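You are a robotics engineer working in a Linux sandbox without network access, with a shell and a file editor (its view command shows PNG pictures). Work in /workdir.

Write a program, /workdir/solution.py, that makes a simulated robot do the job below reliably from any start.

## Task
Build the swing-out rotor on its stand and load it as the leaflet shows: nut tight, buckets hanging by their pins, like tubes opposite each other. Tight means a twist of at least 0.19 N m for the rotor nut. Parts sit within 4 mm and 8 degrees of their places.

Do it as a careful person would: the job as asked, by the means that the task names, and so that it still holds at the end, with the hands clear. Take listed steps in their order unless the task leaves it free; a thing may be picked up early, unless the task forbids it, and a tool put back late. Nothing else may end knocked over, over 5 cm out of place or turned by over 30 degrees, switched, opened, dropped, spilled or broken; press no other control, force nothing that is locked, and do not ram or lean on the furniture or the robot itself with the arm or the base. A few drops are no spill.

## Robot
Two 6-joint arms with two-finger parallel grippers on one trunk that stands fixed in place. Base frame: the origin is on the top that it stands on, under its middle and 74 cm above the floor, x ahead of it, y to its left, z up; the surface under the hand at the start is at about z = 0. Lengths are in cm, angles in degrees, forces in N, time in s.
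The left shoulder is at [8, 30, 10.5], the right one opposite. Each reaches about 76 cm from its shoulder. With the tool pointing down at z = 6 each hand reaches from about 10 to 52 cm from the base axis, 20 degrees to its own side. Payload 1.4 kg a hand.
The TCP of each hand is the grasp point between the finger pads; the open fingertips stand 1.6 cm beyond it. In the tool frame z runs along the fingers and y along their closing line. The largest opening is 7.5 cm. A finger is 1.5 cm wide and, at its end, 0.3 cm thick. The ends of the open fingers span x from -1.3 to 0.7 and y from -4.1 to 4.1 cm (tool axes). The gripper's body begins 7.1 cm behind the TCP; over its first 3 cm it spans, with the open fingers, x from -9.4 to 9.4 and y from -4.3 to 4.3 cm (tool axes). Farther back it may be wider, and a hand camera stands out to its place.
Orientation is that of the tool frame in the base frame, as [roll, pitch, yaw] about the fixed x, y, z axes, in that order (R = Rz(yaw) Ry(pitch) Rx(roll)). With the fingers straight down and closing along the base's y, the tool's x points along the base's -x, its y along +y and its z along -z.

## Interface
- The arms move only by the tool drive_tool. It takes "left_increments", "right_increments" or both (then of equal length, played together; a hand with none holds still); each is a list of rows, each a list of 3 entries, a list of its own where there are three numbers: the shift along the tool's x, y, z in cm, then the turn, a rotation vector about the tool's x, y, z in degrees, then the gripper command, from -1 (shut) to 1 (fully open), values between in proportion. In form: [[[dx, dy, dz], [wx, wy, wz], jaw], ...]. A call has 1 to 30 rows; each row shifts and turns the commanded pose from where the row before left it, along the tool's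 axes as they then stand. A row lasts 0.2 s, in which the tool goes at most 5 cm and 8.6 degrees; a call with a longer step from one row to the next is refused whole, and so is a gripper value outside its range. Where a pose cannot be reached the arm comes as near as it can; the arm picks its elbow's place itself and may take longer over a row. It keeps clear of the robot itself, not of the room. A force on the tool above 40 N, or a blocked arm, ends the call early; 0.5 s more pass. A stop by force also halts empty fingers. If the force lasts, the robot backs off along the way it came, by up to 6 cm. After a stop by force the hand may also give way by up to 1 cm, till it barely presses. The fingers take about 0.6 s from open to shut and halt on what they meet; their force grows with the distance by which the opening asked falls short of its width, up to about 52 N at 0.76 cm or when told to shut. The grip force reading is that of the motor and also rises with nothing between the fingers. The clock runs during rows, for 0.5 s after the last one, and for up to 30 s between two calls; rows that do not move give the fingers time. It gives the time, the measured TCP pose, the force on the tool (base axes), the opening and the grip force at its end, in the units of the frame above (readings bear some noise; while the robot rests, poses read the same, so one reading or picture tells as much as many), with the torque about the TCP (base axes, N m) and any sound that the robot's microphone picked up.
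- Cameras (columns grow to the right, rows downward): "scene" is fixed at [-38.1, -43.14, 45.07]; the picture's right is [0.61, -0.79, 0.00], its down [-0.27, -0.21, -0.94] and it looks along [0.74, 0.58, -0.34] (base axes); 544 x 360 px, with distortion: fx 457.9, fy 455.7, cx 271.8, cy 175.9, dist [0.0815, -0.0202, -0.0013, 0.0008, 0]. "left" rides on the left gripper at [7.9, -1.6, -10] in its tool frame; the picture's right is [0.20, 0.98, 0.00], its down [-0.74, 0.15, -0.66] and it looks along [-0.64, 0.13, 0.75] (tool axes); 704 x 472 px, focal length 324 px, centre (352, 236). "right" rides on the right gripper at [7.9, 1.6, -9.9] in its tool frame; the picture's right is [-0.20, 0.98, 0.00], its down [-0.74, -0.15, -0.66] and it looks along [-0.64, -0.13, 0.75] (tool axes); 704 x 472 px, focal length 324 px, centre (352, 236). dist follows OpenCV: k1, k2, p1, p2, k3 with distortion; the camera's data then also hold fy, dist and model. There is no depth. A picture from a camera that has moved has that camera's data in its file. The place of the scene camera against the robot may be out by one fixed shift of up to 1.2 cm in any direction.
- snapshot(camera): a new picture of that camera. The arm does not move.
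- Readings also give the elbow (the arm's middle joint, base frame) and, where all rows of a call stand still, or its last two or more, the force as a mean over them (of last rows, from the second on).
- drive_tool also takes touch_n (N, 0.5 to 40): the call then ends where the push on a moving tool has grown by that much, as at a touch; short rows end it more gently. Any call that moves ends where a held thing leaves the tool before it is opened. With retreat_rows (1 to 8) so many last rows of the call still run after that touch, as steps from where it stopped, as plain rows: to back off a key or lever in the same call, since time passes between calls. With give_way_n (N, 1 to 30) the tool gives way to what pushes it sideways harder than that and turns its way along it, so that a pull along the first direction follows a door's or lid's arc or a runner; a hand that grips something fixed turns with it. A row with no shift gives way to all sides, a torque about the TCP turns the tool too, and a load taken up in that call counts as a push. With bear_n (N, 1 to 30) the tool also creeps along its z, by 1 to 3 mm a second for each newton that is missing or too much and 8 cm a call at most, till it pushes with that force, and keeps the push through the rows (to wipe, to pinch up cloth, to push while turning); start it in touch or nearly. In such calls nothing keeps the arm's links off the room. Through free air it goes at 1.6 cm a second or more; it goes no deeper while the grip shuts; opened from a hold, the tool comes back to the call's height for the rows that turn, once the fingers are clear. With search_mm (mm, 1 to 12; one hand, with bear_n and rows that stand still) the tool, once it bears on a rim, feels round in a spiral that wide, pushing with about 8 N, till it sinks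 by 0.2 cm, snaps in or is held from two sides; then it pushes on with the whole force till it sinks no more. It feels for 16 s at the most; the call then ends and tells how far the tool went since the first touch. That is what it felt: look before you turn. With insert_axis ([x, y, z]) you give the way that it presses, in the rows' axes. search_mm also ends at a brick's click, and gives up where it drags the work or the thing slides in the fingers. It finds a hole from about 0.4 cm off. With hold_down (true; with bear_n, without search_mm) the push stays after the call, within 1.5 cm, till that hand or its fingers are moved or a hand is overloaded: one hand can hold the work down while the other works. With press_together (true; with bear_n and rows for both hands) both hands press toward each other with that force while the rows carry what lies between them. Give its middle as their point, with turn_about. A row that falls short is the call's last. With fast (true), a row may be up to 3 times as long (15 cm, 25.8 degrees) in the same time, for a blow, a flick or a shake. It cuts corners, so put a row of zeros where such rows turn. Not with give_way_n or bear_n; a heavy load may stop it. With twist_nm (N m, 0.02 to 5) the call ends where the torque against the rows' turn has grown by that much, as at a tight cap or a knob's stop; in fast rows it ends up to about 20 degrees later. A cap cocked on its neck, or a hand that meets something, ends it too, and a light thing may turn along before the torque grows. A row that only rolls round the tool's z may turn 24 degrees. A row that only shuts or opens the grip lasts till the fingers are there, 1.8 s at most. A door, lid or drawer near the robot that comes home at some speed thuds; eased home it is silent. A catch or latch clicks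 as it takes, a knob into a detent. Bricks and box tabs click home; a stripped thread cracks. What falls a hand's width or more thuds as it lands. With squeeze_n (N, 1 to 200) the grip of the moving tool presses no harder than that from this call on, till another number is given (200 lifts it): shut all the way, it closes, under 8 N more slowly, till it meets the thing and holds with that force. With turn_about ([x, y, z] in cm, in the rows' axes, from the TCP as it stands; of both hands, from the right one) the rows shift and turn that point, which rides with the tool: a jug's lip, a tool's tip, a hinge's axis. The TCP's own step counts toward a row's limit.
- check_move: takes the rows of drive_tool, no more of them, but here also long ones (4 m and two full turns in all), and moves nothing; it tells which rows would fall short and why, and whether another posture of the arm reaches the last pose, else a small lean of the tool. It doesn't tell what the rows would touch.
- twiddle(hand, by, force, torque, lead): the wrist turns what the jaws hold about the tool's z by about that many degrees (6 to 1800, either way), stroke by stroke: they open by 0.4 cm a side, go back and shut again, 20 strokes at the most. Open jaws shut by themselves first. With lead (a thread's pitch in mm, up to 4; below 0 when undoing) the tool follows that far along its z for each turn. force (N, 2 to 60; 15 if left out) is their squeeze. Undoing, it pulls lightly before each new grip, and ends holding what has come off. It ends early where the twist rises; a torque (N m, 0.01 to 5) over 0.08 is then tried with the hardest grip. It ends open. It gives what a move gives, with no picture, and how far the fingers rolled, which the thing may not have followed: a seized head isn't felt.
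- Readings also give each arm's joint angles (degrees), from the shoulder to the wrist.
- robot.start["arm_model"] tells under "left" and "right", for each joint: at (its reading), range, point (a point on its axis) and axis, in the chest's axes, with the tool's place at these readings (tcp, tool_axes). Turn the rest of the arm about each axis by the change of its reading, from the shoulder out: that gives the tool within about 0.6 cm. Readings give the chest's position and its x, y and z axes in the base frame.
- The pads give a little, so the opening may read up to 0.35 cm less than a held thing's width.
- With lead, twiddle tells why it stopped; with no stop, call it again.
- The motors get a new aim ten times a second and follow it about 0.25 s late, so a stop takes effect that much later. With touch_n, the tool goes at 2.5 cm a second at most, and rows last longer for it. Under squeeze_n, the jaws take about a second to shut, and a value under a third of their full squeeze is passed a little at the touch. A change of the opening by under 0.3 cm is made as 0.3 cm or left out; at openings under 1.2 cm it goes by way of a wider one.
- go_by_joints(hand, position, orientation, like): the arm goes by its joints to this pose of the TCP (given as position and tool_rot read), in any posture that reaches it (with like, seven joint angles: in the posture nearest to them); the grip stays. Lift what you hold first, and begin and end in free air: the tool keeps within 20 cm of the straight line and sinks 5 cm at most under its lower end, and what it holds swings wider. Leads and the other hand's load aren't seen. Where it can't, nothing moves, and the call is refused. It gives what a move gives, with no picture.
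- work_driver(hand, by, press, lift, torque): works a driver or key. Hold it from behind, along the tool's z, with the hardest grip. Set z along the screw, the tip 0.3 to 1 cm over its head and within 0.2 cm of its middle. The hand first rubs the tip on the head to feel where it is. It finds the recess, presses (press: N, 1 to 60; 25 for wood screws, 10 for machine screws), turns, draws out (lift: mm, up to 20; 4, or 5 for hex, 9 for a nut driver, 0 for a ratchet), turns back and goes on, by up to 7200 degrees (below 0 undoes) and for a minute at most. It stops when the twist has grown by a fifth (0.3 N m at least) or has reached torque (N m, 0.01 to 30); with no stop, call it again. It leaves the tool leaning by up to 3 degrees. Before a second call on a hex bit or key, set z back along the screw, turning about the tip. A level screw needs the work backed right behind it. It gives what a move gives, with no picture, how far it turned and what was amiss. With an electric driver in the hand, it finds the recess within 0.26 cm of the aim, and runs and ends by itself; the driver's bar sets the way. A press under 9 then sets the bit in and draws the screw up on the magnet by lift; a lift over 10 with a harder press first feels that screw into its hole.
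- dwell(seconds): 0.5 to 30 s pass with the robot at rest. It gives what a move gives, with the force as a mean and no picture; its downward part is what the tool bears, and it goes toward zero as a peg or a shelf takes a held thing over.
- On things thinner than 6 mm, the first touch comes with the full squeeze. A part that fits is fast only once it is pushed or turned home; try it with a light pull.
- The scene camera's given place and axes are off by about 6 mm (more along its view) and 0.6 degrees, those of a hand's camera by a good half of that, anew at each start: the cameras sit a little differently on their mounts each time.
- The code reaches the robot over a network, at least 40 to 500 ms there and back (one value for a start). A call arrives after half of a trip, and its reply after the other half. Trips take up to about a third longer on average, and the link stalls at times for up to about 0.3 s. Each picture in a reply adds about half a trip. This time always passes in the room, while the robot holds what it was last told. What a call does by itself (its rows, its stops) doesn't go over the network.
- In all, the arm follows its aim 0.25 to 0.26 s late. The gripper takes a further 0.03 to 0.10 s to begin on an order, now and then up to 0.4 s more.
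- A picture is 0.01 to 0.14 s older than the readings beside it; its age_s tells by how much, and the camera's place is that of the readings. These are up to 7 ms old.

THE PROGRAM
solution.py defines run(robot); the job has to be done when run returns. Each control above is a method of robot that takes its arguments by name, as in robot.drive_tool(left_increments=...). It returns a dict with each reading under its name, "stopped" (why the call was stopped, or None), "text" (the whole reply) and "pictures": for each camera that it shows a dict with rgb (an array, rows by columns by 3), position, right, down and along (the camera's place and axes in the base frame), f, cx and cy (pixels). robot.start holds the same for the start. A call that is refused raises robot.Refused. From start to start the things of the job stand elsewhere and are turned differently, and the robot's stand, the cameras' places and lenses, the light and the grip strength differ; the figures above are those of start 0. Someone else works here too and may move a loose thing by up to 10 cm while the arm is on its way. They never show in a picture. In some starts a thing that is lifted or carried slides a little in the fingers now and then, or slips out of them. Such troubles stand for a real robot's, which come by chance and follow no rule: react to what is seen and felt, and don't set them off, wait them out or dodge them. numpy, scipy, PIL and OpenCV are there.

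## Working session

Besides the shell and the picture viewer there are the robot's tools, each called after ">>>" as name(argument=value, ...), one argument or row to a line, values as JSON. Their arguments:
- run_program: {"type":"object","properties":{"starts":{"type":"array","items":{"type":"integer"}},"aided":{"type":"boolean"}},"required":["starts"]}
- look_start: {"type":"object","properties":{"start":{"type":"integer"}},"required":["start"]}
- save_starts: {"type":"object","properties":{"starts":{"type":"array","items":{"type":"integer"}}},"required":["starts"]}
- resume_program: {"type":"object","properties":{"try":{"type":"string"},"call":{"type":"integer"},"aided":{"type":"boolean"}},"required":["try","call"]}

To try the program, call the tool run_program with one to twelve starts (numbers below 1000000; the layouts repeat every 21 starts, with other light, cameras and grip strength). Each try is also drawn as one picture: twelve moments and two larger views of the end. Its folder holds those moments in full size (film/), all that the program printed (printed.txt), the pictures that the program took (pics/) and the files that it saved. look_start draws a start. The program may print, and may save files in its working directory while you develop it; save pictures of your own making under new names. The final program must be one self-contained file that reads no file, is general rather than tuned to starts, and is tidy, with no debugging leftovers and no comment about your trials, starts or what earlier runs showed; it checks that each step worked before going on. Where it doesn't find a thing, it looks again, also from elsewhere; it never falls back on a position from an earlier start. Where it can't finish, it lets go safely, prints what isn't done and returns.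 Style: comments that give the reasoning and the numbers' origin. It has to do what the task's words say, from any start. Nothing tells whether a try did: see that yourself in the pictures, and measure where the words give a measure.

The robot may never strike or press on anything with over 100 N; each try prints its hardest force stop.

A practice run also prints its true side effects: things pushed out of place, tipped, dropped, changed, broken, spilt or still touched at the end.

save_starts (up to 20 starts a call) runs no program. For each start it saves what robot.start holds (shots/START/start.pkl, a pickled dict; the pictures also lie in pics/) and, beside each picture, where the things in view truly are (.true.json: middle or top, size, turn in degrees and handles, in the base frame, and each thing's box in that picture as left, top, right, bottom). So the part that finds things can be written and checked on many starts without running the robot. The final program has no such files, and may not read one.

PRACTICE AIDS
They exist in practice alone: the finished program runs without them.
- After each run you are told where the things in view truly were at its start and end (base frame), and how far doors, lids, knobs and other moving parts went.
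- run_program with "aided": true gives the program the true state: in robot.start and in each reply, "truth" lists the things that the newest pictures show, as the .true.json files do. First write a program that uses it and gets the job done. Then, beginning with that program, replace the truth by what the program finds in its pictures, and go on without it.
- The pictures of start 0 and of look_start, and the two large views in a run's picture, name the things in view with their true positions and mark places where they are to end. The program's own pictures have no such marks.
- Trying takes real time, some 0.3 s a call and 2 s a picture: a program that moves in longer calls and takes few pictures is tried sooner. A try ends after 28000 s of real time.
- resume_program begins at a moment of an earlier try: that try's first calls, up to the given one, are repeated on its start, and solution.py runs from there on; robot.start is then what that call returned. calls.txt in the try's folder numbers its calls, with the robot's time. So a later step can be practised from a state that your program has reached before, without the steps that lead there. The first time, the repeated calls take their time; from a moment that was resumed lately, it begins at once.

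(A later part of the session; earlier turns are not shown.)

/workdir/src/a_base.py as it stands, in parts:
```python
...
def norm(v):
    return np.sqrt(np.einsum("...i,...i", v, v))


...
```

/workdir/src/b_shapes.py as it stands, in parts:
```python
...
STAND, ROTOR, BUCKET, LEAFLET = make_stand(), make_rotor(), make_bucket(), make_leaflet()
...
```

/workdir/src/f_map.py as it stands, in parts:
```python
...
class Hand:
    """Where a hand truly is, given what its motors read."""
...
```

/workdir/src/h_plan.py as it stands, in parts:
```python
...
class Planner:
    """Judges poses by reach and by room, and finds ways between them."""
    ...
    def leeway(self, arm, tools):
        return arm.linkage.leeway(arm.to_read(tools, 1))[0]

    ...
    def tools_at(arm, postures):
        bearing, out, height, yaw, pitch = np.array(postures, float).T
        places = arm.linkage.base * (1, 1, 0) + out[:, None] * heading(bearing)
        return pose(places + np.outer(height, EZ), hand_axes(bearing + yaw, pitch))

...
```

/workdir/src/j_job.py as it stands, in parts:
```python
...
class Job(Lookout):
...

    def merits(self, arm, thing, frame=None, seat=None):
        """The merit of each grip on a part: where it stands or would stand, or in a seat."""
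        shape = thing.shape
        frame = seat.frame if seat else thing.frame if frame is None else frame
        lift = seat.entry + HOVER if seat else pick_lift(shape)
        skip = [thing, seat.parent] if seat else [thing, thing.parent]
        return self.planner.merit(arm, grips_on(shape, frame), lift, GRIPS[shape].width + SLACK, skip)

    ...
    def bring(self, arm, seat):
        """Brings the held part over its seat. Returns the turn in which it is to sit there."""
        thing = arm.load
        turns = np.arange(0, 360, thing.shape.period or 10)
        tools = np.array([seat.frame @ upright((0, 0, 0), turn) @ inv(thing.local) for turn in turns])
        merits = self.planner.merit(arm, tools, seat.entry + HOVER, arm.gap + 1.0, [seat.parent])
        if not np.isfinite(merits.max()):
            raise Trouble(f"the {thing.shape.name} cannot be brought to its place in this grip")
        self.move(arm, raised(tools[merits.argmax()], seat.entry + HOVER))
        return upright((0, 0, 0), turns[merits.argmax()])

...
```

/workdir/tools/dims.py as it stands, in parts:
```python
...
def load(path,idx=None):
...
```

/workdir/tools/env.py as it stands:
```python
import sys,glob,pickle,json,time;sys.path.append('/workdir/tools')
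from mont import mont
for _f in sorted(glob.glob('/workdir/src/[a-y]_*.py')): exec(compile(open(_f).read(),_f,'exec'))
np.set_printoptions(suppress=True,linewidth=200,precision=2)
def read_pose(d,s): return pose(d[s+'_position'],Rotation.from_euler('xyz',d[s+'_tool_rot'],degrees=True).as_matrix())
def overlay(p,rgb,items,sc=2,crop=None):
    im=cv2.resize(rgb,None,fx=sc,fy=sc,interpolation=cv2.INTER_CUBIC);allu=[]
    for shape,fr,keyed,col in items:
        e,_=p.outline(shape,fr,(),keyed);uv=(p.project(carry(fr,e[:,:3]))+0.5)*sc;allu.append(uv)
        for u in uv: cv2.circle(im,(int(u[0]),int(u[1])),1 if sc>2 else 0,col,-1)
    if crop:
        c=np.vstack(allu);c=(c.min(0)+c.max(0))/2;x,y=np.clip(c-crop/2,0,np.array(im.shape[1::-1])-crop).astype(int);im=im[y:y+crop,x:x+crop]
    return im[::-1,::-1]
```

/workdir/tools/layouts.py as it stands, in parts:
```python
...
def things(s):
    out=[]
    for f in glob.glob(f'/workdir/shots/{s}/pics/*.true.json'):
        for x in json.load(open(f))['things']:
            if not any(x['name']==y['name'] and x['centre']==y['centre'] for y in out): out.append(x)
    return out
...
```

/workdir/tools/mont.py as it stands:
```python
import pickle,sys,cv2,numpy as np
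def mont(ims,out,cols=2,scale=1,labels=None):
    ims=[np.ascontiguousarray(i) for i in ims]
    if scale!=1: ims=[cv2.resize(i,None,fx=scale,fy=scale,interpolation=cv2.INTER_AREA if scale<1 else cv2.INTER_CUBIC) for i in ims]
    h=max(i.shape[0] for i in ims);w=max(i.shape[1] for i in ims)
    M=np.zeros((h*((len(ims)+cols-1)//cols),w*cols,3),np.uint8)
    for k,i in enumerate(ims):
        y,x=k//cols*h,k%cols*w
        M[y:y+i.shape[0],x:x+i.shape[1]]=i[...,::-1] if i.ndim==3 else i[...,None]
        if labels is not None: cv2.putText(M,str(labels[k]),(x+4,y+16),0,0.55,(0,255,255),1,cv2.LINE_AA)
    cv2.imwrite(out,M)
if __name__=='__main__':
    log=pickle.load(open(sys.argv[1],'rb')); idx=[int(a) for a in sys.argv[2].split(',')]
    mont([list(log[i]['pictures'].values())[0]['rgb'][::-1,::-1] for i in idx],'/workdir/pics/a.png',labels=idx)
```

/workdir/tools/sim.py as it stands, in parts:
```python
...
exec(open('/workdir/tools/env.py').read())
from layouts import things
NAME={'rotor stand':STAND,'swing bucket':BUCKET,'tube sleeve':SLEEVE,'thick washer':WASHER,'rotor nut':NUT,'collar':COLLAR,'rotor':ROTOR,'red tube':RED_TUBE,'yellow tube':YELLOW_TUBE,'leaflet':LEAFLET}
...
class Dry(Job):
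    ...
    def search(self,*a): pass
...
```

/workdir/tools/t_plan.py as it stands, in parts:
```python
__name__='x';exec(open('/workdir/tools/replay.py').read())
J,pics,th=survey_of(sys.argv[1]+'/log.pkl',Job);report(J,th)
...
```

>>> run_program(
  starts=[33,34,35,36,37,38,39,40],
  aided=true,
)

```text
start 33: the program ran to its end; ended at 71 s after 43 calls; force stops 0; side effects: none; picture: runs/015_start33/film.png
truly, at the start (base frame, cm): rotor stand middle [27.1, 16.4, 6.3], turned 153.0 degrees; collar middle [25.3, -26.1, 0.6], turned -79.0 degrees; rotor middle [23.6, 36.8, 1.3], turned -93.0 degrees; thick washer middle [38.1, 2.4, 0.4], turned 100.0 degrees; swing bucket middle [12.0, 58.4, 4.0], turned 147.0 degrees; tube sleeve middle [23.8, -5.3, 4.3], turned -175.0 degrees; yellow tube middle [33.9, -10.5, 6.6], turned -83.0 degrees; swing bucket middle [29.0, 49.5, 4.0], turned -71.0 degrees; tube sleeve middle [47.1, -24.4, 4.3], turned -103.0 degrees; red tube middle [35.5, -23.6, 6.6], turned -83.0 degrees; swing bucket middle [47.4, 41.0, 4.0], turned 81.0 degrees; tube sleeve middle [12.3, 4.5, 4.3], turned 14.0 degrees; yellow tube middle [34.4, -14.8, 6.6], turned -83.0 degrees; swing bucket middle [37.7, 31.4, 4.0], turned -37.0 degrees; tube sleeve middle [46.5, 4.8, 4.3], turned 107.0 degrees; red tube middle [35.0, -19.2, 6.6], turned -83.0 degrees
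truly, at the end (base frame, cm): rotor stand middle [27.1, 16.4, 6.3], turned 153.0 degrees; collar middle [25.3, -26.1, 0.6], turned -79.0 degrees; rotor middle [23.6, 36.8, 1.3], turned -93.0 degrees; thick washer middle [38.1, 2.4, 0.4], turned 100.0 degrees; swing bucket middle [12.0, 58.4, 4.0], turned 147.0 degrees; tube sleeve middle [23.8, -5.3, 4.3], turned -175.0 degrees; yellow tube middle [33.9, -10.5, 6.6], turned -83.0 degrees; swing bucket middle [29.0, 49.5, 4.0], turned -71.0 degrees; tube sleeve middle [47.1, -24.4, 4.3], turned -103.0 degrees; red tube middle [35.5, -23.6, 6.6], turned -83.0 degrees; swing bucket middle [47.4, 41.0, 4.0], turned 81.0 degrees; tube sleeve middle [12.3, 4.5, 4.3], turned 14.0 degrees; yellow tube middle [34.4, -14.8, 6.6], turned -83.0 degrees; swing bucket middle [37.7, 31.4, 4.0], turned -37.0 degrees; tube sleeve middle [46.5, 4.8, 4.3], turned 107.0 degrees; red tube middle [35.0, -19.2, 6.6], turned -83.0 degrees

start 34: the program ran to its end; ended at 85 s after 43 calls; force stops 0; side effects: none; picture: runs/015_start34/film.png
truly, at the start (base frame, cm): rotor stand middle [36.8, 11.1, 6.3], turned -173.0 degrees; collar middle [10.7, 18.0, 0.6], turned 28.0 degrees; rotor middle [24.9, 31.8, 1.3], turned -92.0 degrees; thick washer middle [51.0, 3.5, 0.4], turned -105.0 degrees; swing bucket middle [8.8, 49.9, 4.0], turned -64.0 degrees; tube sleeve middle [13.8, -14.2, 4.3], turned 133.0 degrees; yellow tube middle [39.8, -3.3, 6.6], turned -71.0 degrees; swing bucket middle [42.1, 60.1, 4.0], turned 137.0 degrees; tube sleeve middle [55.6, -18.9, 4.3], turned -68.0 degrees; red tube middle [44.2, -15.7, 6.6], turned -71.0 degrees; swing bucket middle [41.0, 43.7, 4.0], turned -100.0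 degrees; tube sleeve middle [12.2, -1.8, 4.3], turned 99.0 degrees; yellow tube middle [41.2, -7.4, 6.6], turned -71.0 degrees; swing bucket middle [49.6, 27.0, 4.0], turned 7.0 degrees; tube sleeve middle [34.0, -24.5, 4.3], turned -38.0 degrees; red tube middle [42.7, -11.6, 6.6], turned -71.0 degrees
truly, at the end (base frame, cm): rotor stand middle [36.8, 11.1, 6.3], turned -173.0 degrees; collar middle [10.7, 18.0, 0.6], turned 28.0 degrees; rotor middle [24.9, 31.8, 1.3], turned -92.0 degrees; thick washer middle [51.0, 3.5, 0.4], turned -105.0 degrees; swing bucket middle [8.8, 49.9, 4.0], turned -64.0 degrees; tube sleeve middle [13.8, -14.2, 4.3], turned 133.0 degrees; yellow tube middle [39.8, -3.3, 6.6], turned -71.0 degrees; swing bucket middle [42.1, 60.1, 4.0], turned 137.0 degrees; tube sleeve middle [55.6, -18.9, 4.3], turned -68.0 degrees; red tube middle [44.2, -15.7, 6.6], turned -71.0 degrees; swing bucket middle [41.0, 43.7, 4.0], turned -100.0 degrees; tube sleeve middle [12.2, -1.8, 4.3], turned 99.0 degrees; yellow tube middle [41.2, -7.4, 6.6], turned -71.0 degrees; swing bucket middle [49.6, 27.0, 4.0], turned 7.0 degrees; tube sleeve middle [34.0, -24.5, 4.3], turned -38.0 degrees; red tube middle [42.7, -11.6, 6.6], turned -71.0 degrees

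start 35: the program ran to its end; ended at 82 s after 43 calls; force stops 0; side effects: none; picture: runs/015_start35/film.png
truly, at the start (base frame, cm): rotor stand middle [28.2, 28.4, 6.3], turned 149.0 degrees; collar middle [33.3, 10.8, 0.6], turned 157.0 degrees; rotor middle [21.8, 47.4, 1.3], turned -179.0 degrees; thick washer middle [13.1, -4.8, 0.4], turned -169.0 degrees; swing bucket middle [12.7, 60.7, 4.0], turned 139.0 degrees; tube sleeve middle [46.9, -17.9, 4.3], turned 67.0 degrees; yellow tube middle [40.3, 4.6, 6.6], turned -91.0 degrees; swing bucket middle [36.0, 61.2, 4.0], turned 23.0 degrees; tube sleeve middle [27.1, 5.4, 4.3], turned 73.0 degrees; red tube middle [40.0, -8.6, 6.6], turned -91.0 degrees; swing bucket middle [51.1, 64.5, 4.0], turned 54.0 degrees; tube sleeve middle [42.6, 20.8, 4.3], turned 88.0 degrees; yellow tube middle [40.2, 0.2, 6.6], turned -91.0 degrees; swing bucket middle [43.3, 41.5, 4.0], turned -1.0 degrees; tube sleeve middle [19.0, 14.0, 4.3], turned 32.0 degrees; red tube middle [40.1, -4.2, 6.6], turned -91.0 degrees
truly, at the end (base frame, cm): rotor stand middle [28.2, 28.4, 6.3], turned 149.0 degrees; collar middle [33.3, 10.8, 0.6], turned 157.0 degrees; rotor middle [21.8, 47.4, 1.3], turned -179.0 degrees; thick washer middle [13.1, -4.8, 0.4], turned -169.0 degrees; swing bucket middle [12.7, 60.7, 4.0], turned 139.0 degrees; tube sleeve middle [46.9, -17.9, 4.3], turned 67.0 degrees; yellow tube middle [40.3, 4.6, 6.6], turned -91.0 degrees; swing bucket middle [36.0, 61.2, 4.0], turned 23.0 degrees; tube sleeve middle [27.1, 5.4, 4.3], turned 73.0 degrees; red tube middle [40.0, -8.6, 6.6], turned -91.0 degrees; swing bucket middle [51.1, 64.5, 4.0], turned 54.0 degrees; tube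 sleeve middle [42.6, 20.8, 4.3], turned 88.0 degrees; yellow tube middle [40.2, 0.2, 6.6], turned -91.0 degrees; swing bucket middle [43.3, 41.5, 4.0], turned -1.0 degrees; tube sleeve middle [19.0, 14.0, 4.3], turned 32.0 degrees; red tube middle [40.1, -4.2, 6.6], turned -91.0 degrees

start 36: the program ran to its end; ended at 72 s after 43 calls; force stops 0; side effects: none; picture: runs/015_start36/film.png
truly, at the start (base frame, cm): rotor stand middle [40.2, 14.9, 6.3], turned -41.0 degrees; collar middle [7.7, 12.5, 0.6], turned -28.0 degrees; rotor middle [27.8, 39.2, 1.3], turned -99.0 degrees; thick washer middle [21.6, -1.4, 0.4], turned -33.0 degrees; swing bucket middle [11.8, 48.5, 4.0], turned -1.0 degrees; tube sleeve middle [21.8, -14.1, 4.3], turned -115.0 degrees; yellow tube middle [43.9, -3.6, 6.6], turned -92.0 degrees; swing bucket middle [37.8, 58.6, 4.0], turned -33.0 degrees; tube sleeve middle [20.6, 20.9, 4.3], turned -39.0 degrees; red tube middle [43.5, -16.8, 6.6], turned -92.0 degrees; swing bucket middle [46.9, 53.7, 4.0], turned 95.0 degrees; tube sleeve middle [26.9, 12.9, 4.3], turned 69.0 degrees; yellow tube middle [43.8, -8.0, 6.6], turned -92.0 degrees; swing bucket middle [48.6, 41.5, 4.0], turned 39.0 degrees; tube sleeve middle [26.3, 5.5, 4.3], turned -171.0 degrees; red tube middle [43.6, -12.4, 6.6], turned -92.0 degrees
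truly, at the end (base frame, cm): rotor stand middle [40.2, 14.9, 6.3], turned -41.0 degrees; collar middle [7.7, 12.5, 0.6], turned -28.0 degrees; rotor middle [27.8, 39.2, 1.3], turned -99.0 degrees; thick washer middle [21.6, -1.4, 0.4], turned -33.0 degrees; swing bucket middle [11.8, 48.5, 4.0], turned -1.0 degrees; tube sleeve middle [21.8, -14.1, 4.3], turned -115.0 degrees; yellow tube middle [43.9, -3.6, 6.6], turned -92.0 degrees; swing bucket middle [37.8, 58.6, 4.0], turned -33.0 degrees; tube sleeve middle [20.6, 20.9, 4.3], turned -39.0 degrees; red tube middle [43.5, -16.8, 6.6], turned -92.0 degrees; swing bucket middle [46.9, 53.7, 4.0], turned 95.0 degrees; tube sleeve middle [26.9, 12.9, 4.3], turned 69.0 degrees; yellow tube middle [43.8, -8.0, 6.6], turned -92.0 degrees; swing bucket middle [48.6, 41.5, 4.0], turned 39.0 degrees; tube sleeve middle [26.3, 5.5, 4.3], turned -171.0 degrees; red tube middle [43.6, -12.4, 6.6], turned -92.0 degrees

start 37: the program ran to its end; ended at 86 s after 43 calls; force stops 0; side effects: none; picture: runs/015_start37/film.png
truly, at the start (base frame, cm): rotor stand middle [36.9, 15.0, 6.3], turned 83.0 degrees; collar middle [18.0, 33.2, 0.6], turned 171.0 degrees; rotor middle [32.1, 41.8, 1.3], turned -88.0 degrees; thick washer middle [16.9, 10.4, 0.4], turned 18.0 degrees; swing bucket middle [12.6, 48.6, 4.0], turned -13.0 degrees; tube sleeve middle [55.8, -7.5, 4.3], turned 71.0 degrees; yellow tube middle [34.8, -7.5, 6.6], turned -55.0 degrees; swing bucket middle [24.8, 57.0, 4.0], turned 51.0 degrees; tube sleeve middle [21.4, -23.6, 4.3], turned -158.0 degrees; red tube middle [42.4, -18.3, 6.6], turned -55.0 degrees; swing bucket middle [54.7, 48.5, 4.0], turned 10.0 degrees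; tube sleeve middle [20.5, 21.2, 4.3], turned -162.0 degrees; yellow tube middle [37.3, -11.1, 6.6], turned -55.0 degrees; swing bucket middle [45.7, 35.6, 4.0], turned 14.0 degrees; tube sleeve middle [48.8, 3.6, 4.3], turned 145.0 degrees; red tube middle [39.9, -14.7, 6.6], turned -55.0 degrees
truly, at the end (base frame, cm): rotor stand middle [36.9, 15.0, 6.3], turned 83.0 degrees; collar middle [18.0, 33.2, 0.6], turned 171.0 degrees; rotor middle [32.1, 41.8, 1.3], turned -88.0 degrees; thick washer middle [16.9, 10.4, 0.4], turned 18.0 degrees; swing bucket middle [12.6, 48.6, 4.0], turned -13.0 degrees; tube sleeve middle [55.8, -7.5, 4.3], turned 71.0 degrees; yellow tube middle [34.8, -7.5, 6.6], turned -55.0 degrees; swing bucket middle [24.8, 57.0, 4.0], turned 51.0 degrees; tube sleeve middle [21.4, -23.6, 4.3], turned -158.0 degrees; red tube middle [42.4, -18.3, 6.6], turned -55.0 degrees; swing bucket middle [54.7, 48.5, 4.0], turned 10.0 degrees; tube sleeve middle [20.5, 21.2, 4.3], turned -162.0 degrees; yellow tube middle [37.3, -11.1, 6.6], turned -55.0 degrees; swing bucket middle [45.7, 35.6, 4.0], turned 14.0 degrees; tube sleeve middle [48.8, 3.6, 4.3], turned 145.0 degrees; red tube middle [39.9, -14.7, 6.6], turned -55.0 degrees

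start 38: the program ran to its end; ended at 72 s after 43 calls; force stops 0; side effects: none; picture: runs/015_start38/film.png
truly, at the start (base frame, cm): rotor stand middle [34.0, 14.0, 6.3], turned 105.0 degrees; collar middle [22.3, 27.6, 0.6], turned -160.0 degrees; rotor middle [27.0, 41.0, 1.3], turned -91.0 degrees; swing bucket middle [15.4, 58.3, 4.0], turned 137.0 degrees; tube sleeve middle [15.6, 6.4, 4.3], turned -157.0 degrees; yellow tube middle [33.9, 1.9, 6.6], turned -81.0 degrees; swing bucket middle [32.5, 61.9, 4.0], turned -161.0 degrees; red tube middle [36.0, -11.1, 6.6], turned -81.0 degrees; swing bucket middle [40.8, 52.1, 4.0], turned -54.0 degrees; tube sleeve middle [19.4, -19.0, 4.3], turned 121.0 degrees; yellow tube middle [34.6, -2.4, 6.6], turned -81.0 degrees; swing bucket middle [45.3, 27.8, 4.0], turned -89.0 degrees; tube sleeve middle [46.0, -3.5, 4.3], turned 176.0 degrees; red tube middle [35.3, -6.8, 6.6], turned -81.0 degrees; rotor nut middle [11.4, -0.5, 0.9], turned 50.0 degrees; tube holder middle [34.9, -4.6, 3.5], turned -81.0 degrees
truly, at the end (base frame, cm): rotor stand middle [34.0, 14.0, 6.3], turned 105.0 degrees; collar middle [22.3, 27.6, 0.6], turned -160.0 degrees; rotor middle [27.0, 41.0, 1.3], turned -91.0 degrees; thick washer middle [26.0, -16.8, 0.4], turned 161.0 degrees; swing bucket middle [15.4, 58.3, 4.0], turned 137.0 degrees; tube sleeve middle [15.6, 6.4, 4.3], turned -157.0 degrees; yellow tube middle [33.9, 1.9, 6.6], turned -81.0 degrees; swing bucket middle [32.5, 61.9, 4.0], turned -161.0 degrees; tube sleeve middle [33.0, -19.2, 4.3], turned -67.0 degrees; red tube middle [36.0, -11.1, 6.6], turned -81.0 degrees; swing bucket middle [40.8, 52.1, 4.0], turned -54.0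 degrees; tube sleeve middle [19.4, -19.0, 4.3], turned 121.0 degrees; yellow tube middle [34.6, -2.4, 6.6], turned -81.0 degrees; swing bucket middle [45.3, 27.8, 4.0], turned -89.0 degrees; tube sleeve middle [46.0, -3.5, 4.3], turned 176.0 degrees; red tube middle [35.3, -6.8, 6.6], turned -81.0 degrees

start 39: the program ran to its end; ended at 70 s after 43 calls; force stops 0; side effects: none; picture: runs/015_start39/film.png
truly, at the start (base frame, cm): rotor stand middle [30.1, 21.3, 6.3], turned -84.0 degrees; collar middle [16.6, 13.4, 0.6], turned 54.0 degrees; rotor middle [25.2, 42.4, 1.3], turned -34.0 degrees; thick washer middle [44.3, 15.6, 0.4], turned -65.0 degrees; swing bucket middle [10.2, 60.4, 4.0], turned -133.0 degrees; tube sleeve middle [48.0, 24.9, 4.3], turned 171.0 degrees; yellow tube middle [36.0, -6.0, 6.6], turned -75.0 degrees; swing bucket middle [24.2, 59.3, 4.0], turned -4.0 degrees; tube sleeve middle [41.7, 3.7, 4.3], turned -158.0 degrees; red tube middle [39.5, -18.8, 6.6], turned -75.0 degrees; swing bucket middle [51.4, 49.3, 4.0], turned -154.0 degrees; tube sleeve middle [33.8, 7.0, 4.3], turned 86.0 degrees; yellow tube middle [37.2, -10.3, 6.6], turned -75.0 degrees; swing bucket middle [46.0, 32.7, 4.0], turned -11.0 degrees; tube sleeve middle [10.7, -10.9, 4.3], turned 171.0 degrees; red tube middle [38.3, -14.5, 6.6], turned -75.0 degrees
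truly, at the end (base frame, cm): rotor stand middle [30.1, 21.3, 6.3], turned -84.0 degrees; collar middle [16.6, 13.4, 0.6], turned 54.0 degrees; rotor middle [25.2, 42.4, 1.3], turned -34.0 degrees; thick washer middle [44.3, 15.6, 0.4], turned -65.0 degrees; swing bucket middle [10.2, 60.4, 4.0], turned -133.0 degrees; tube sleeve middle [48.0, 24.9, 4.3], turned 171.0 degrees; yellow tube middle [36.0, -6.0, 6.6], turned -75.0 degrees; swing bucket middle [24.2, 59.3, 4.0], turned -4.0 degrees; tube sleeve middle [41.7, 3.7, 4.3], turned -158.0 degrees; red tube middle [39.5, -18.8, 6.6], turned -75.0 degrees; swing bucket middle [51.4, 49.3, 4.0], turned -154.0 degrees; tube sleeve middle [33.8, 7.0, 4.3], turned 86.0 degrees; yellow tube middle [37.2, -10.3, 6.6], turned -75.0 degrees; swing bucket middle [46.0, 32.7, 4.0], turned -11.0 degrees; tube sleeve middle [10.7, -10.9, 4.3], turned 171.0 degrees; red tube middle [38.3, -14.5, 6.6], turned -75.0 degrees

start 40: the program ran to its end; ended at 68 s after 43 calls; force stops 0; side effects: none; picture: runs/015_start40/film.png
truly, at the start (base frame, cm): rotor stand middle [30.3, 15.6, 6.3], turned 125.0 degrees; collar middle [42.5, 11.4, 0.6], turned 103.0 degrees; rotor middle [23.5, 37.6, 1.3], turned -104.0 degrees; thick washer middle [17.5, -5.6, 0.4], turned -149.0 degrees; swing bucket middle [25.5, 66.7, 4.0], turned 61.0 degrees; tube sleeve middle [47.7, -15.9, 4.3], turned -93.0 degrees; yellow tube middle [38.3, 1.4, 6.6], turned -87.0 degrees; swing bucket middle [41.2, 56.5, 4.0], turned -93.0 degrees; tube sleeve middle [33.2, -24.4, 4.3], turned -134.0 degrees; red tube middle [39.0, -11.8, 6.6], turned -87.0 degrees; swing bucket middle [46.8, 45.6, 4.0], turned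 10.0 degrees; tube sleeve middle [43.6, 25.7, 4.3], turned 27.0 degrees; yellow tube middle [38.6, -3.0, 6.6], turned -87.0 degrees; swing bucket middle [42.7, 37.3, 4.0], turned -126.0 degrees; tube sleeve middle [21.2, -15.0, 4.3], turned 13.0 degrees; red tube middle [38.8, -7.4, 6.6], turned -87.0 degrees
truly, at the end (base frame, cm): rotor stand middle [30.3, 15.6, 6.3], turned 125.0 degrees; collar middle [42.5, 11.4, 0.6], turned 103.0 degrees; rotor middle [23.5, 37.6, 1.3], turned -104.0 degrees; thick washer middle [17.5, -5.6, 0.4], turned -149.0 degrees; swing bucket middle [25.5, 66.7, 4.0], turned 61.0 degrees; tube sleeve middle [47.7, -15.9, 4.3], turned -93.0 degrees; yellow tube middle [38.3, 1.4, 6.6], turned -87.0 degrees; swing bucket middle [41.2, 56.5, 4.0], turned -93.0 degrees; tube sleeve middle [33.2, -24.4, 4.3], turned -134.0 degrees; red tube middle [39.0, -11.8, 6.6], turned -87.0 degrees; swing bucket middle [46.8, 45.6, 4.0], turned 10.0 degrees; tube sleeve middle [43.6, 25.7, 4.3], turned 27.0 degrees; yellow tube middle [38.6, -3.0, 6.6], turned -87.0 degrees; swing bucket middle [42.7, 37.3, 4.0], turned -126.0 degrees; tube sleeve middle [21.2, -15.0, 4.3], turned 13.0 degrees; red tube middle [38.8, -7.4, 6.6], turned -87.0 degrees
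```

```bash
cd /workdir && cat > tools/alllay.py <<'E'
__name__='x';exec(open('/workdir/tools/replay.py').read())
from layouts import things
out={}
for s in range(20):
    T=things(s)
    for f in glob.glob('/workdir/runs/0[01]*_start*/log.pkl'):
        if int(f.split('start')[1].split('/')[0])%21!=s or int(f.split('/')[3][:3])<7: continue
        d=pickle.load(open(f,'rb'));st,log=d[:2]
        for e in log[:21]:
            for x in e.get('truth',[]) or []:
                if not any(x['name']==y['name'] and (norm(np.subtract(x['centre'],y['centre']))<2 or x['name'] not in('swing bucket','tube sleeve','red tube','yellow tube')) for y in T): T.append(x)
    out[s]=[dict(name=x['name'],centre=x['centre'],yaw=x['yaw']) for x in T];print(s,len(T),end='; ')
json.dump(out,open('/workdir/tools/lay.json','w'))
E
python3 tools/alllay.py; sed -i "s/^from layouts import things/things=lambda s:json.load(open('\/workdir\/tools\/lay.json'))[str(s)]/" tools/sim.py
cat > tools/chk.py <<'E'
# survey result against the truth
import sys,json,re,glob,numpy as np
LAY=json.load(open('/workdir/tools/lay.json'));NAME={'rotor stand':'stand','swing bucket':'bucket','tube sleeve':'sleeve','thick washer':'washer','rotor nut':'nut'}
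for d in sorted(glob.glob('/workdir/runs/%s*'%sys.argv[1])):
    s=int(d.split('start')[1])%21;ls=open(d+'/dev.txt').read().split('\n');l=[x for x in ls if ']/' in x][0]
    out=[]
    for n,p,m in re.findall(r'([a-z][a-z ]*)\[([^\]]*)\]/(-?\d+)',l):
        p=np.array(p.split(),float);c=[np.linalg.norm(p[:2]-x['centre'][:2]) for x in LAY.get(str(s),[]) if NAME.get(x['name'],x['name'])==n]
        if not c or min(c)>0.35 or int(m)<3: out.append('%s %s/%s'%(n,'%.1f'%min(c) if c else '?',m))
    print(d[-7:],', '.join(out),l[l.rindex('['):])
E
echo; python3 tools/chk.py 015
```

```text
0 17; 1 17; 2 18; 3 18; 4 18; 5 17; 6 17; 7 18; 8 17; 9 19; 10 16; 11 16; 12 17; 13 17; 14 17; 15 16; 16 19; 17 19; 18 18; 19 17; 
start33 leaflet ?/5, bucket 0.8/7, bucket 0.4/6, rotor 0.6/7, sleeve 0.5/5, nut 0.8/4, bucket 1.0/6, bucket 0.5/6, sleeve 0.9/6, yellow tube 0.4/7, yellow tube 0.8/5, collar 0.9/5, sleeve 0.4/5, red tube 1.1/5, red tube 0.7/4, rack ?/0 []
start34 leaflet ?/6, sleeve 2.2/5, bucket 2.0/7, bucket 2.3/7, bucket 2.2/8, yellow tube 1.7/9, stand 1.8/10, sleeve 1.4/6, sleeve 1.6/6, collar 1.3/4, rotor 1.5/7, bucket 1.3/5, red tube 1.8/6, yellow tube 2.1/7, sleeve 1.9/5, nut 1.6/5, washer 2.1/8, red tube 1.9/4, rack ?/0 []
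start35 leaflet ?/6, sleeve 0.4/6, sleeve 0.4/5, sleeve 0.4/7, bucket 0.4/5, red tube 0.6/8, collar 0.4/8, nut 0.6/8, washer 0.6/5, yellow tube 0.6/10, yellow tube 0.4/8, red tube 0.6/7, sleeve 0.7/4, rack ?/0 []
start36 leaflet ?/5, stand 0.4/12, sleeve 0.4/7, bucket 0.9/5, yellow tube 0.6/7, nut ?/5, sleeve 0.7/6, yellow tube 0.6/9, washer 0.5/6, bucket 0.9/7, bucket 0.4/6, bucket 0.7/4, red tube 0.9/3, red tube 0.8/2, rack ?/0 []
start37 leaflet 1.5/5, washer 0.6/5, sleeve 0.9/6, sleeve 0.5/6, stand 0.8/11, bucket 1.7/3, bucket 1.8/5, yellow tube 0.6/9, yellow tube 0.7/7, sleeve 0.7/3, sleeve 0.8/7, red tube 0.7/3, red tube 0.8/3, rack ?/0 ['bucket', 'rotor', 'collar']
start38 leaflet 0.4/5, bucket 0.8/5, rotor 0.7/7, red tube 0.4/9, yellow tube 0.4/10, collar 0.6/6, sleeve 0.6/5, sleeve 0.6/6, red tube 0.6/8, nut 0.6/5, sleeve 0.8/6, bucket 1.2/6, bucket 1.0/6, washer 0.7/5, rack ?/0 []
start39 leaflet ?/4, stand 0.5/7, sleeve 0.7/8, sleeve 0.9/8, bucket 1.0/6, rotor 0.5/8, collar 0.5/6, washer 0.8/8, sleeve 0.6/5, sleeve 0.8/9, bucket 0.9/6, nut 0.4/5, bucket 0.7/6, bucket 0.4/5, yellow tube 0.9/5, yellow tube 0.8/7, red tube 0.9/4, red tube 1.1/2, rack ?/0 []
start40 leaflet ?/7, bucket 0.4/4, red tube 0.4/7 ['red tube']
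```

```bash
cd /workdir && python3 tools/replay.py runs/015_start37; sed -n 3p runs/015_start37/dev.txt
```

```text
lea [66. 21.]/5, sta 0.9/10, sle 0.9/5, yel 0.9/9, nut [ 14. -11.]/6, was 0.7/5, sle 0.5/6, buc 1.2/4, rot 1.2/8, buc 1.4/6, buc 1.3/5, buc 1.4/5, yel 0.8/6, sle 0.9/7, red 0.8/3, red 0.8/2, sle 1.0/4, rac [ 39. -12.]/0 missing ['collar']
11.9s
  43  [array([ 1.1,  1.3, -1.3, -1.8,  0.4, -0.3]), array([ 0.3,  0.2,  0.4,  2.7,  2.3, -1.2])]
```

View /workdir/pics/a.png

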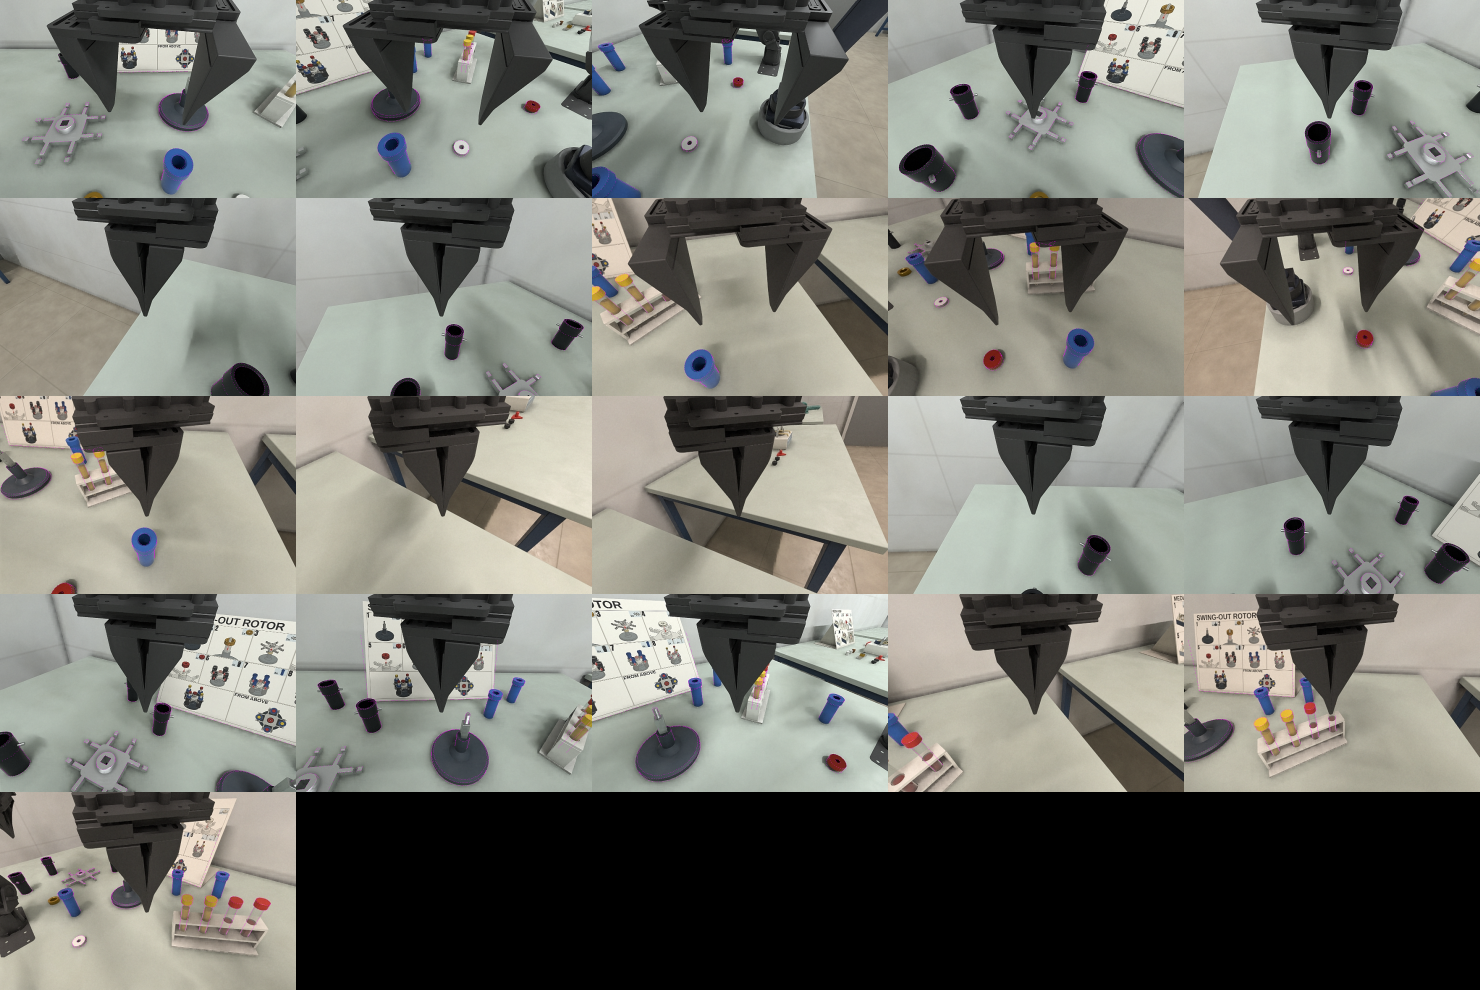

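```bash
cd /workdir && python3 - <<'E'
p='src/j_job.py';s=open(p).read()
s=s.replace('''        skip = [thing, seat.parent] if seat else [thing, thing.parent]
''','''        skip = [thing, *self.under(seat)] if seat else [thing, thing.parent]
''')
s=s.replace('''    def merits(self, arm, thing''','''    def under(self, seat):
        """What a seat rests on: the grips are made to pass it closely."""
        on_stand = seat.parent and seat.parent.shape is STAND
        return [thing for thing in self.world.things
                if thing is seat.parent or (on_stand and thing.parent is seat.parent)]

    def merits(self, arm, thing''')
s=s.replace("arm.gap + 1.0, [seat.parent])","arm.gap + 1.0, self.under(seat))")
open(p,'w').write(s)
E
cat > tools/simall.sh <<'E'
cd /workdir;(timeout 560 python3 tools/sim.py 0 1 2 3 4 5 6 7 8 9 > /tmp/a.txt 2>&1 & timeout 560 python3 tools/sim.py 10 11 12 13 14 15 16 17 18 19 > /tmp/b.txt 2>&1; wait); cat /tmp/a.txt /tmp/b.txt | uniq | cut -c1-220
E
bash tools/simall.sh; python3 - <<'E'
exec(open('/workdir/tools/env.py').read())
st=pickle.load(open('/workdir/shots/0/start.pkl','rb'));a=Hand(st,'left');print(a.linkage.range,a.linkage.zero)
for r in (13,15,17,20,25,30,35,40):
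  print(r,[ (p,max([z for z in np.arange(2,35,.5) if a.linkage.leeway(Planner.tools_at(a,[(0,r,z,0,p)]))[0][0]>1.5] or [0]).item() if True else 0) for p in (-12,-6,0,6,18,30)])
for r,z,p in((22,13,0),(30,13,6),(30,13,18),(30,13,30),(38,13,12),(38,13,24),(38,13,36),(30,2,0),(30,2,30),(30,2,60)):
  y=np.arange(-180,181,5);ok=a.linkage.leeway(Planner.tools_at(a,[(0,r,z,k,p) for k in y]))[0]>1.5;print(r,z,p,y[ok][[0,-1]] if ok.any() else None,ok.sum()*5)
E
```

```text
no free way for the left arm
0 [35. 19.] ['leaf'] cL6 rL6 FAIL no free way for the left arm 2s
1 [28.  6.] ['leaf'] cL6 rL6 wR0* wR18 nR18 bL0* bL18 bL12 bL12 bL12 sL18 sL18 sL24 sR6* sR24 yR30 rR24 rR42 yR30 4s
2 [33. 16.] [] cL6 rL6 wL12 nL6 bL12 bL12 bL12 bL12 sL18 sL18 sL18 sL42 yL24 rL30 rL36 yL24 4s
3 [31. 18.] ['leaf'] cL36 rL6 wL6 nL6 bL12 bL12 bL12 bL12 sL18 sL18 sL18 sL18 yL30 rL42 rL48 yL36 3s
4 [33.  8.] ['leaf'] cR24 rR42 wR18 nR18 bL6* bL18 bL18 bL18 bL18 sL24 sL18 sL36 sR0* sR24 yR42 rR30 rR48 yR30 4s
5 [33. 14.] ['leaf'] cL6 rL6 wR6* wR30 nR30 bL-12* bL18 bL12 bL12 bL18 sL18 sL18 sL18 sL36 yR42 rR54 rR36 yR54 4s
no sleeve can be reached
6 [33. 18.] ['leaf'] cL6 rL6 wL6 nL6 bL12 bL12 bL12 bL24 sL18 sL18 sL42 sR30* FAIL no sleeve can be reached 5s
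7 [33. 14.] ['leaf'] cL6 rL6 wL24 nL12 bL18 bL12 bL12 bL12 sL18 sL18 sL18 sL18 yL36 rL48 rL48 yL42 3s
no free way for the left arm
8 [39. 22.] ['leaf'] cL12 rL12 wL36 FAIL no free way for the left arm 3s
9 [40. 18.] [] cL12 rL12 wL12 nL12 bL18 bL18 bL18 bL12 sL24 sL24 sL30 sL42 yL30 rL30 rL36 yL24 3s
10 [30.  2.] ['nut', 'leaf'] cR12 rR36 wR12 bL0* bL18 bL18 bL18 bL12 sL24 sR0* sR18 sR30 sR24 yR30 rR24 rR36 yR30 4s
11 [38. 15.] ['nut', 'leaf'] cL6 rL12 wL6 bL30 bL36 bL60* bL12 bL60* bL12 sL24 sL24 sL18 sL24 yL30 rL36 rL36 yL36 3s
no rotor can be reached
no free way for the left arm
12 [27. 16.] ['leaf'] cR30 FAIL no free way for the left arm 2s
13 [37. 11.] ['leaf'] cL12 rL12 wL24 nL12 bL18 bL18 bL12 bL24 sL24 sL24 sL42 sR24* sR30 yR54 rR36 rR54 yR36 4s
no sleeve can be reached
14 [28. 28.] ['leaf'] cL12 rL6 wL6 nL0 bL12 bL12 bL18 bL36 sL18 sL18 sL18 sR12* FAIL no sleeve can be reached 4s
15 [40. 15.] ['nut', 'leaf'] cL12 rL12 wL12 bL24 bL18 bL18 bL18 sL24 sL24 sL18 sL18 yL36 rL48 rR42 yR54 3s
16 [37. 15.] [] cL6 rL12 wL6 nL6 bL18 bL18 bL18 bL24 sL24 sL24 sL36 sR30* sR36 yR54 rR42 rR60 yR42 4s
17 [34. 14.] [] cL6 rL6 wL18 nL6 bL12 bL12 bL12 bL12 sL18 sL24 sL30 sL36 yL24 rL30 rL36 yL24 3s
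18 [30. 21.] ['leaf'] cL6 rL6 wL0 nL12 bL12 bL12 bL18 bL24 sL18 sL18 sL18 sL18 yL30 rL42 rL48 yL36 3s
19 [30. 16.] ['leaf'] cL6 rL6 wL6 nL0 bL12 bL12 bL18 bL12 sL18 sL18 sR36 sR12* sR0* sR42 yR42 rR54 rR36 yR48 4s
[[-148.  173.]
 [ -88.  118.]
 [   2.  175.]
 [ -88.   88.]
 [   2.  178.]
 [-118.  118.]] [  0.     0.    13.75 -13.75  90.    -0.  ]
13 [(-12, 13.0), (-6, 14.0), (0, 15.5), (6, 17.0), (18, 20.0), (30, 24.0)]
15 [(-12, 13.0), (-6, 14.5), (0, 16.0), (6, 17.5), (18, 21.5), (30, 25.5)]
17 [(-12, 13.5), (-6, 15.0), (0, 16.5), (6, 18.5), (18, 22.0), (30, 27.0)]
20 [(-12, 13.0), (-6, 15.0), (0, 17.0), (6, 19.0), (18, 23.5), (30, 28.0)]
25 [(-12, 12.5), (-6, 14.5), (0, 17.0), (6, 19.5), (18, 24.5), (30, 29.5)]
30 [(-12, 10.5), (-6, 13.0), (0, 16.0), (6, 18.5), (18, 24.5), (30, 30.0)]
35 [(-12, 7.0), (-6, 10.5), (0, 14.0), (6, 17.0), (18, 23.5), (30, 29.5)]Traceback (most recent call last):
  File "<stdin>", line 4, in <module>
AttributeError: 'int' object has no attribute 'item'
```

```bash
cd /workdir && python3 - <<'E'
exec(open('/workdir/tools/env.py').read())
st=pickle.load(open('/workdir/shots/0/start.pkl','rb'));a=Hand(st,'left')
for r in (22,30,38,42):
  o=[]
  for p in (0,6,12,18,24,30,42):
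    y=np.arange(-180,181,5);ok=np.all([a.linkage.leeway(Planner.tools_at(a,[(0,r,z,k,p) for k in y]))[0]>1.5 for z in (12.6,14.2)],0);o.append('%d:%s%s'%(p,y[ok][[0,-1]] if ok.any() else '-','' if not ok.any() or np.ptp(y[ok])+5==5*ok.sum() else '!'))
  print(r,*o)
import re
L=json.load(open('/workdir/tools/lay.json'))
for s,T in L.items():
    names=[x['name'] for x in T];st=[x for x in T if x['name']=='rotor stand'][0]['centre']
    f=glob.glob('/workdir/runs/015_start%d/dev.txt'%(int(s)+21))+glob.glob('/workdir/runs/012_start%s/dev.txt'%s)
    t=open(f[0]).read() if f else ''
    if 'leaflet' not in names:
        m=re.search(r'leaflet\[([^\]]*)\]/\d+y(-?\d+)',t)
        if m: T.append(dict(name='leaflet',centre=[float(v) for v in m[1].split()],yaw=int(m[2])))
        elif s=='11': T.append(dict(name='leaflet',centre=[57,-17,0],yaw=-134))
        else: T.append(dict(name='leaflet',centre=[max(x['centre'][0] for x in T if abs(x['centre'][1]-st[1]-3)<24)+14,st[1]+3,0],yaw=-90))
    if 'rotor nut' not in names:
        m=re.search(r'nut\[([^\]]*)\]',t);T.append(dict(name='rotor nut',centre=[float(v) for v in m[1].split()] if m else [14,-8,0],yaw=0))
json.dump(L,open('/workdir/tools/lay.json','w'))
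print([(s,[np.round(x['centre'][:2]).astype(int).tolist() for x in T if x['name']=='rotor nut'][0]) for s,T in L.items()])
E
```

```text
22 0:[-125  125] 6:[-120  120] 12:[-115  115] 18:[-100  100] 24:[-95  95] 30:[-90  90] 42:[-80  80]
30 0:[-120  120] 6:[-120  120] 12:[-115  115] 18:[-105  105] 24:[-95  95] 30:[-90  90] 42:[-85  85]
38 0:[-120  120]! 6:[-105  105] 12:[-90  90] 18:[-85  85] 24:[-85  85] 30:[-85  85] 42:[-80  80]
42 0:- 6:- 12:[-60  60] 18:[-70  75] 24:[-75  75] 30:[-75  75] 42:[-75  75]
[('0', [21, -7]), ('1', [17, -19]), ('2', [10, 0]), ('3', [6, -8]), ('4', [16, -20]), ('5', [20, -22]), ('6', [28, -5]), ('7', [18, -15]), ('8', [1, 10]), ('9', [25, -11]), ('10', [14, -8]), ('11', [14, -8]), ('12', [8, -14]), ('13', [22, -1]), ('14', [29, -3]), ('15', [15, -4]), ('16', [14, -12]), ('17', [11, 0]), ('18', [12, -2]), ('19', [30, 2])]
```

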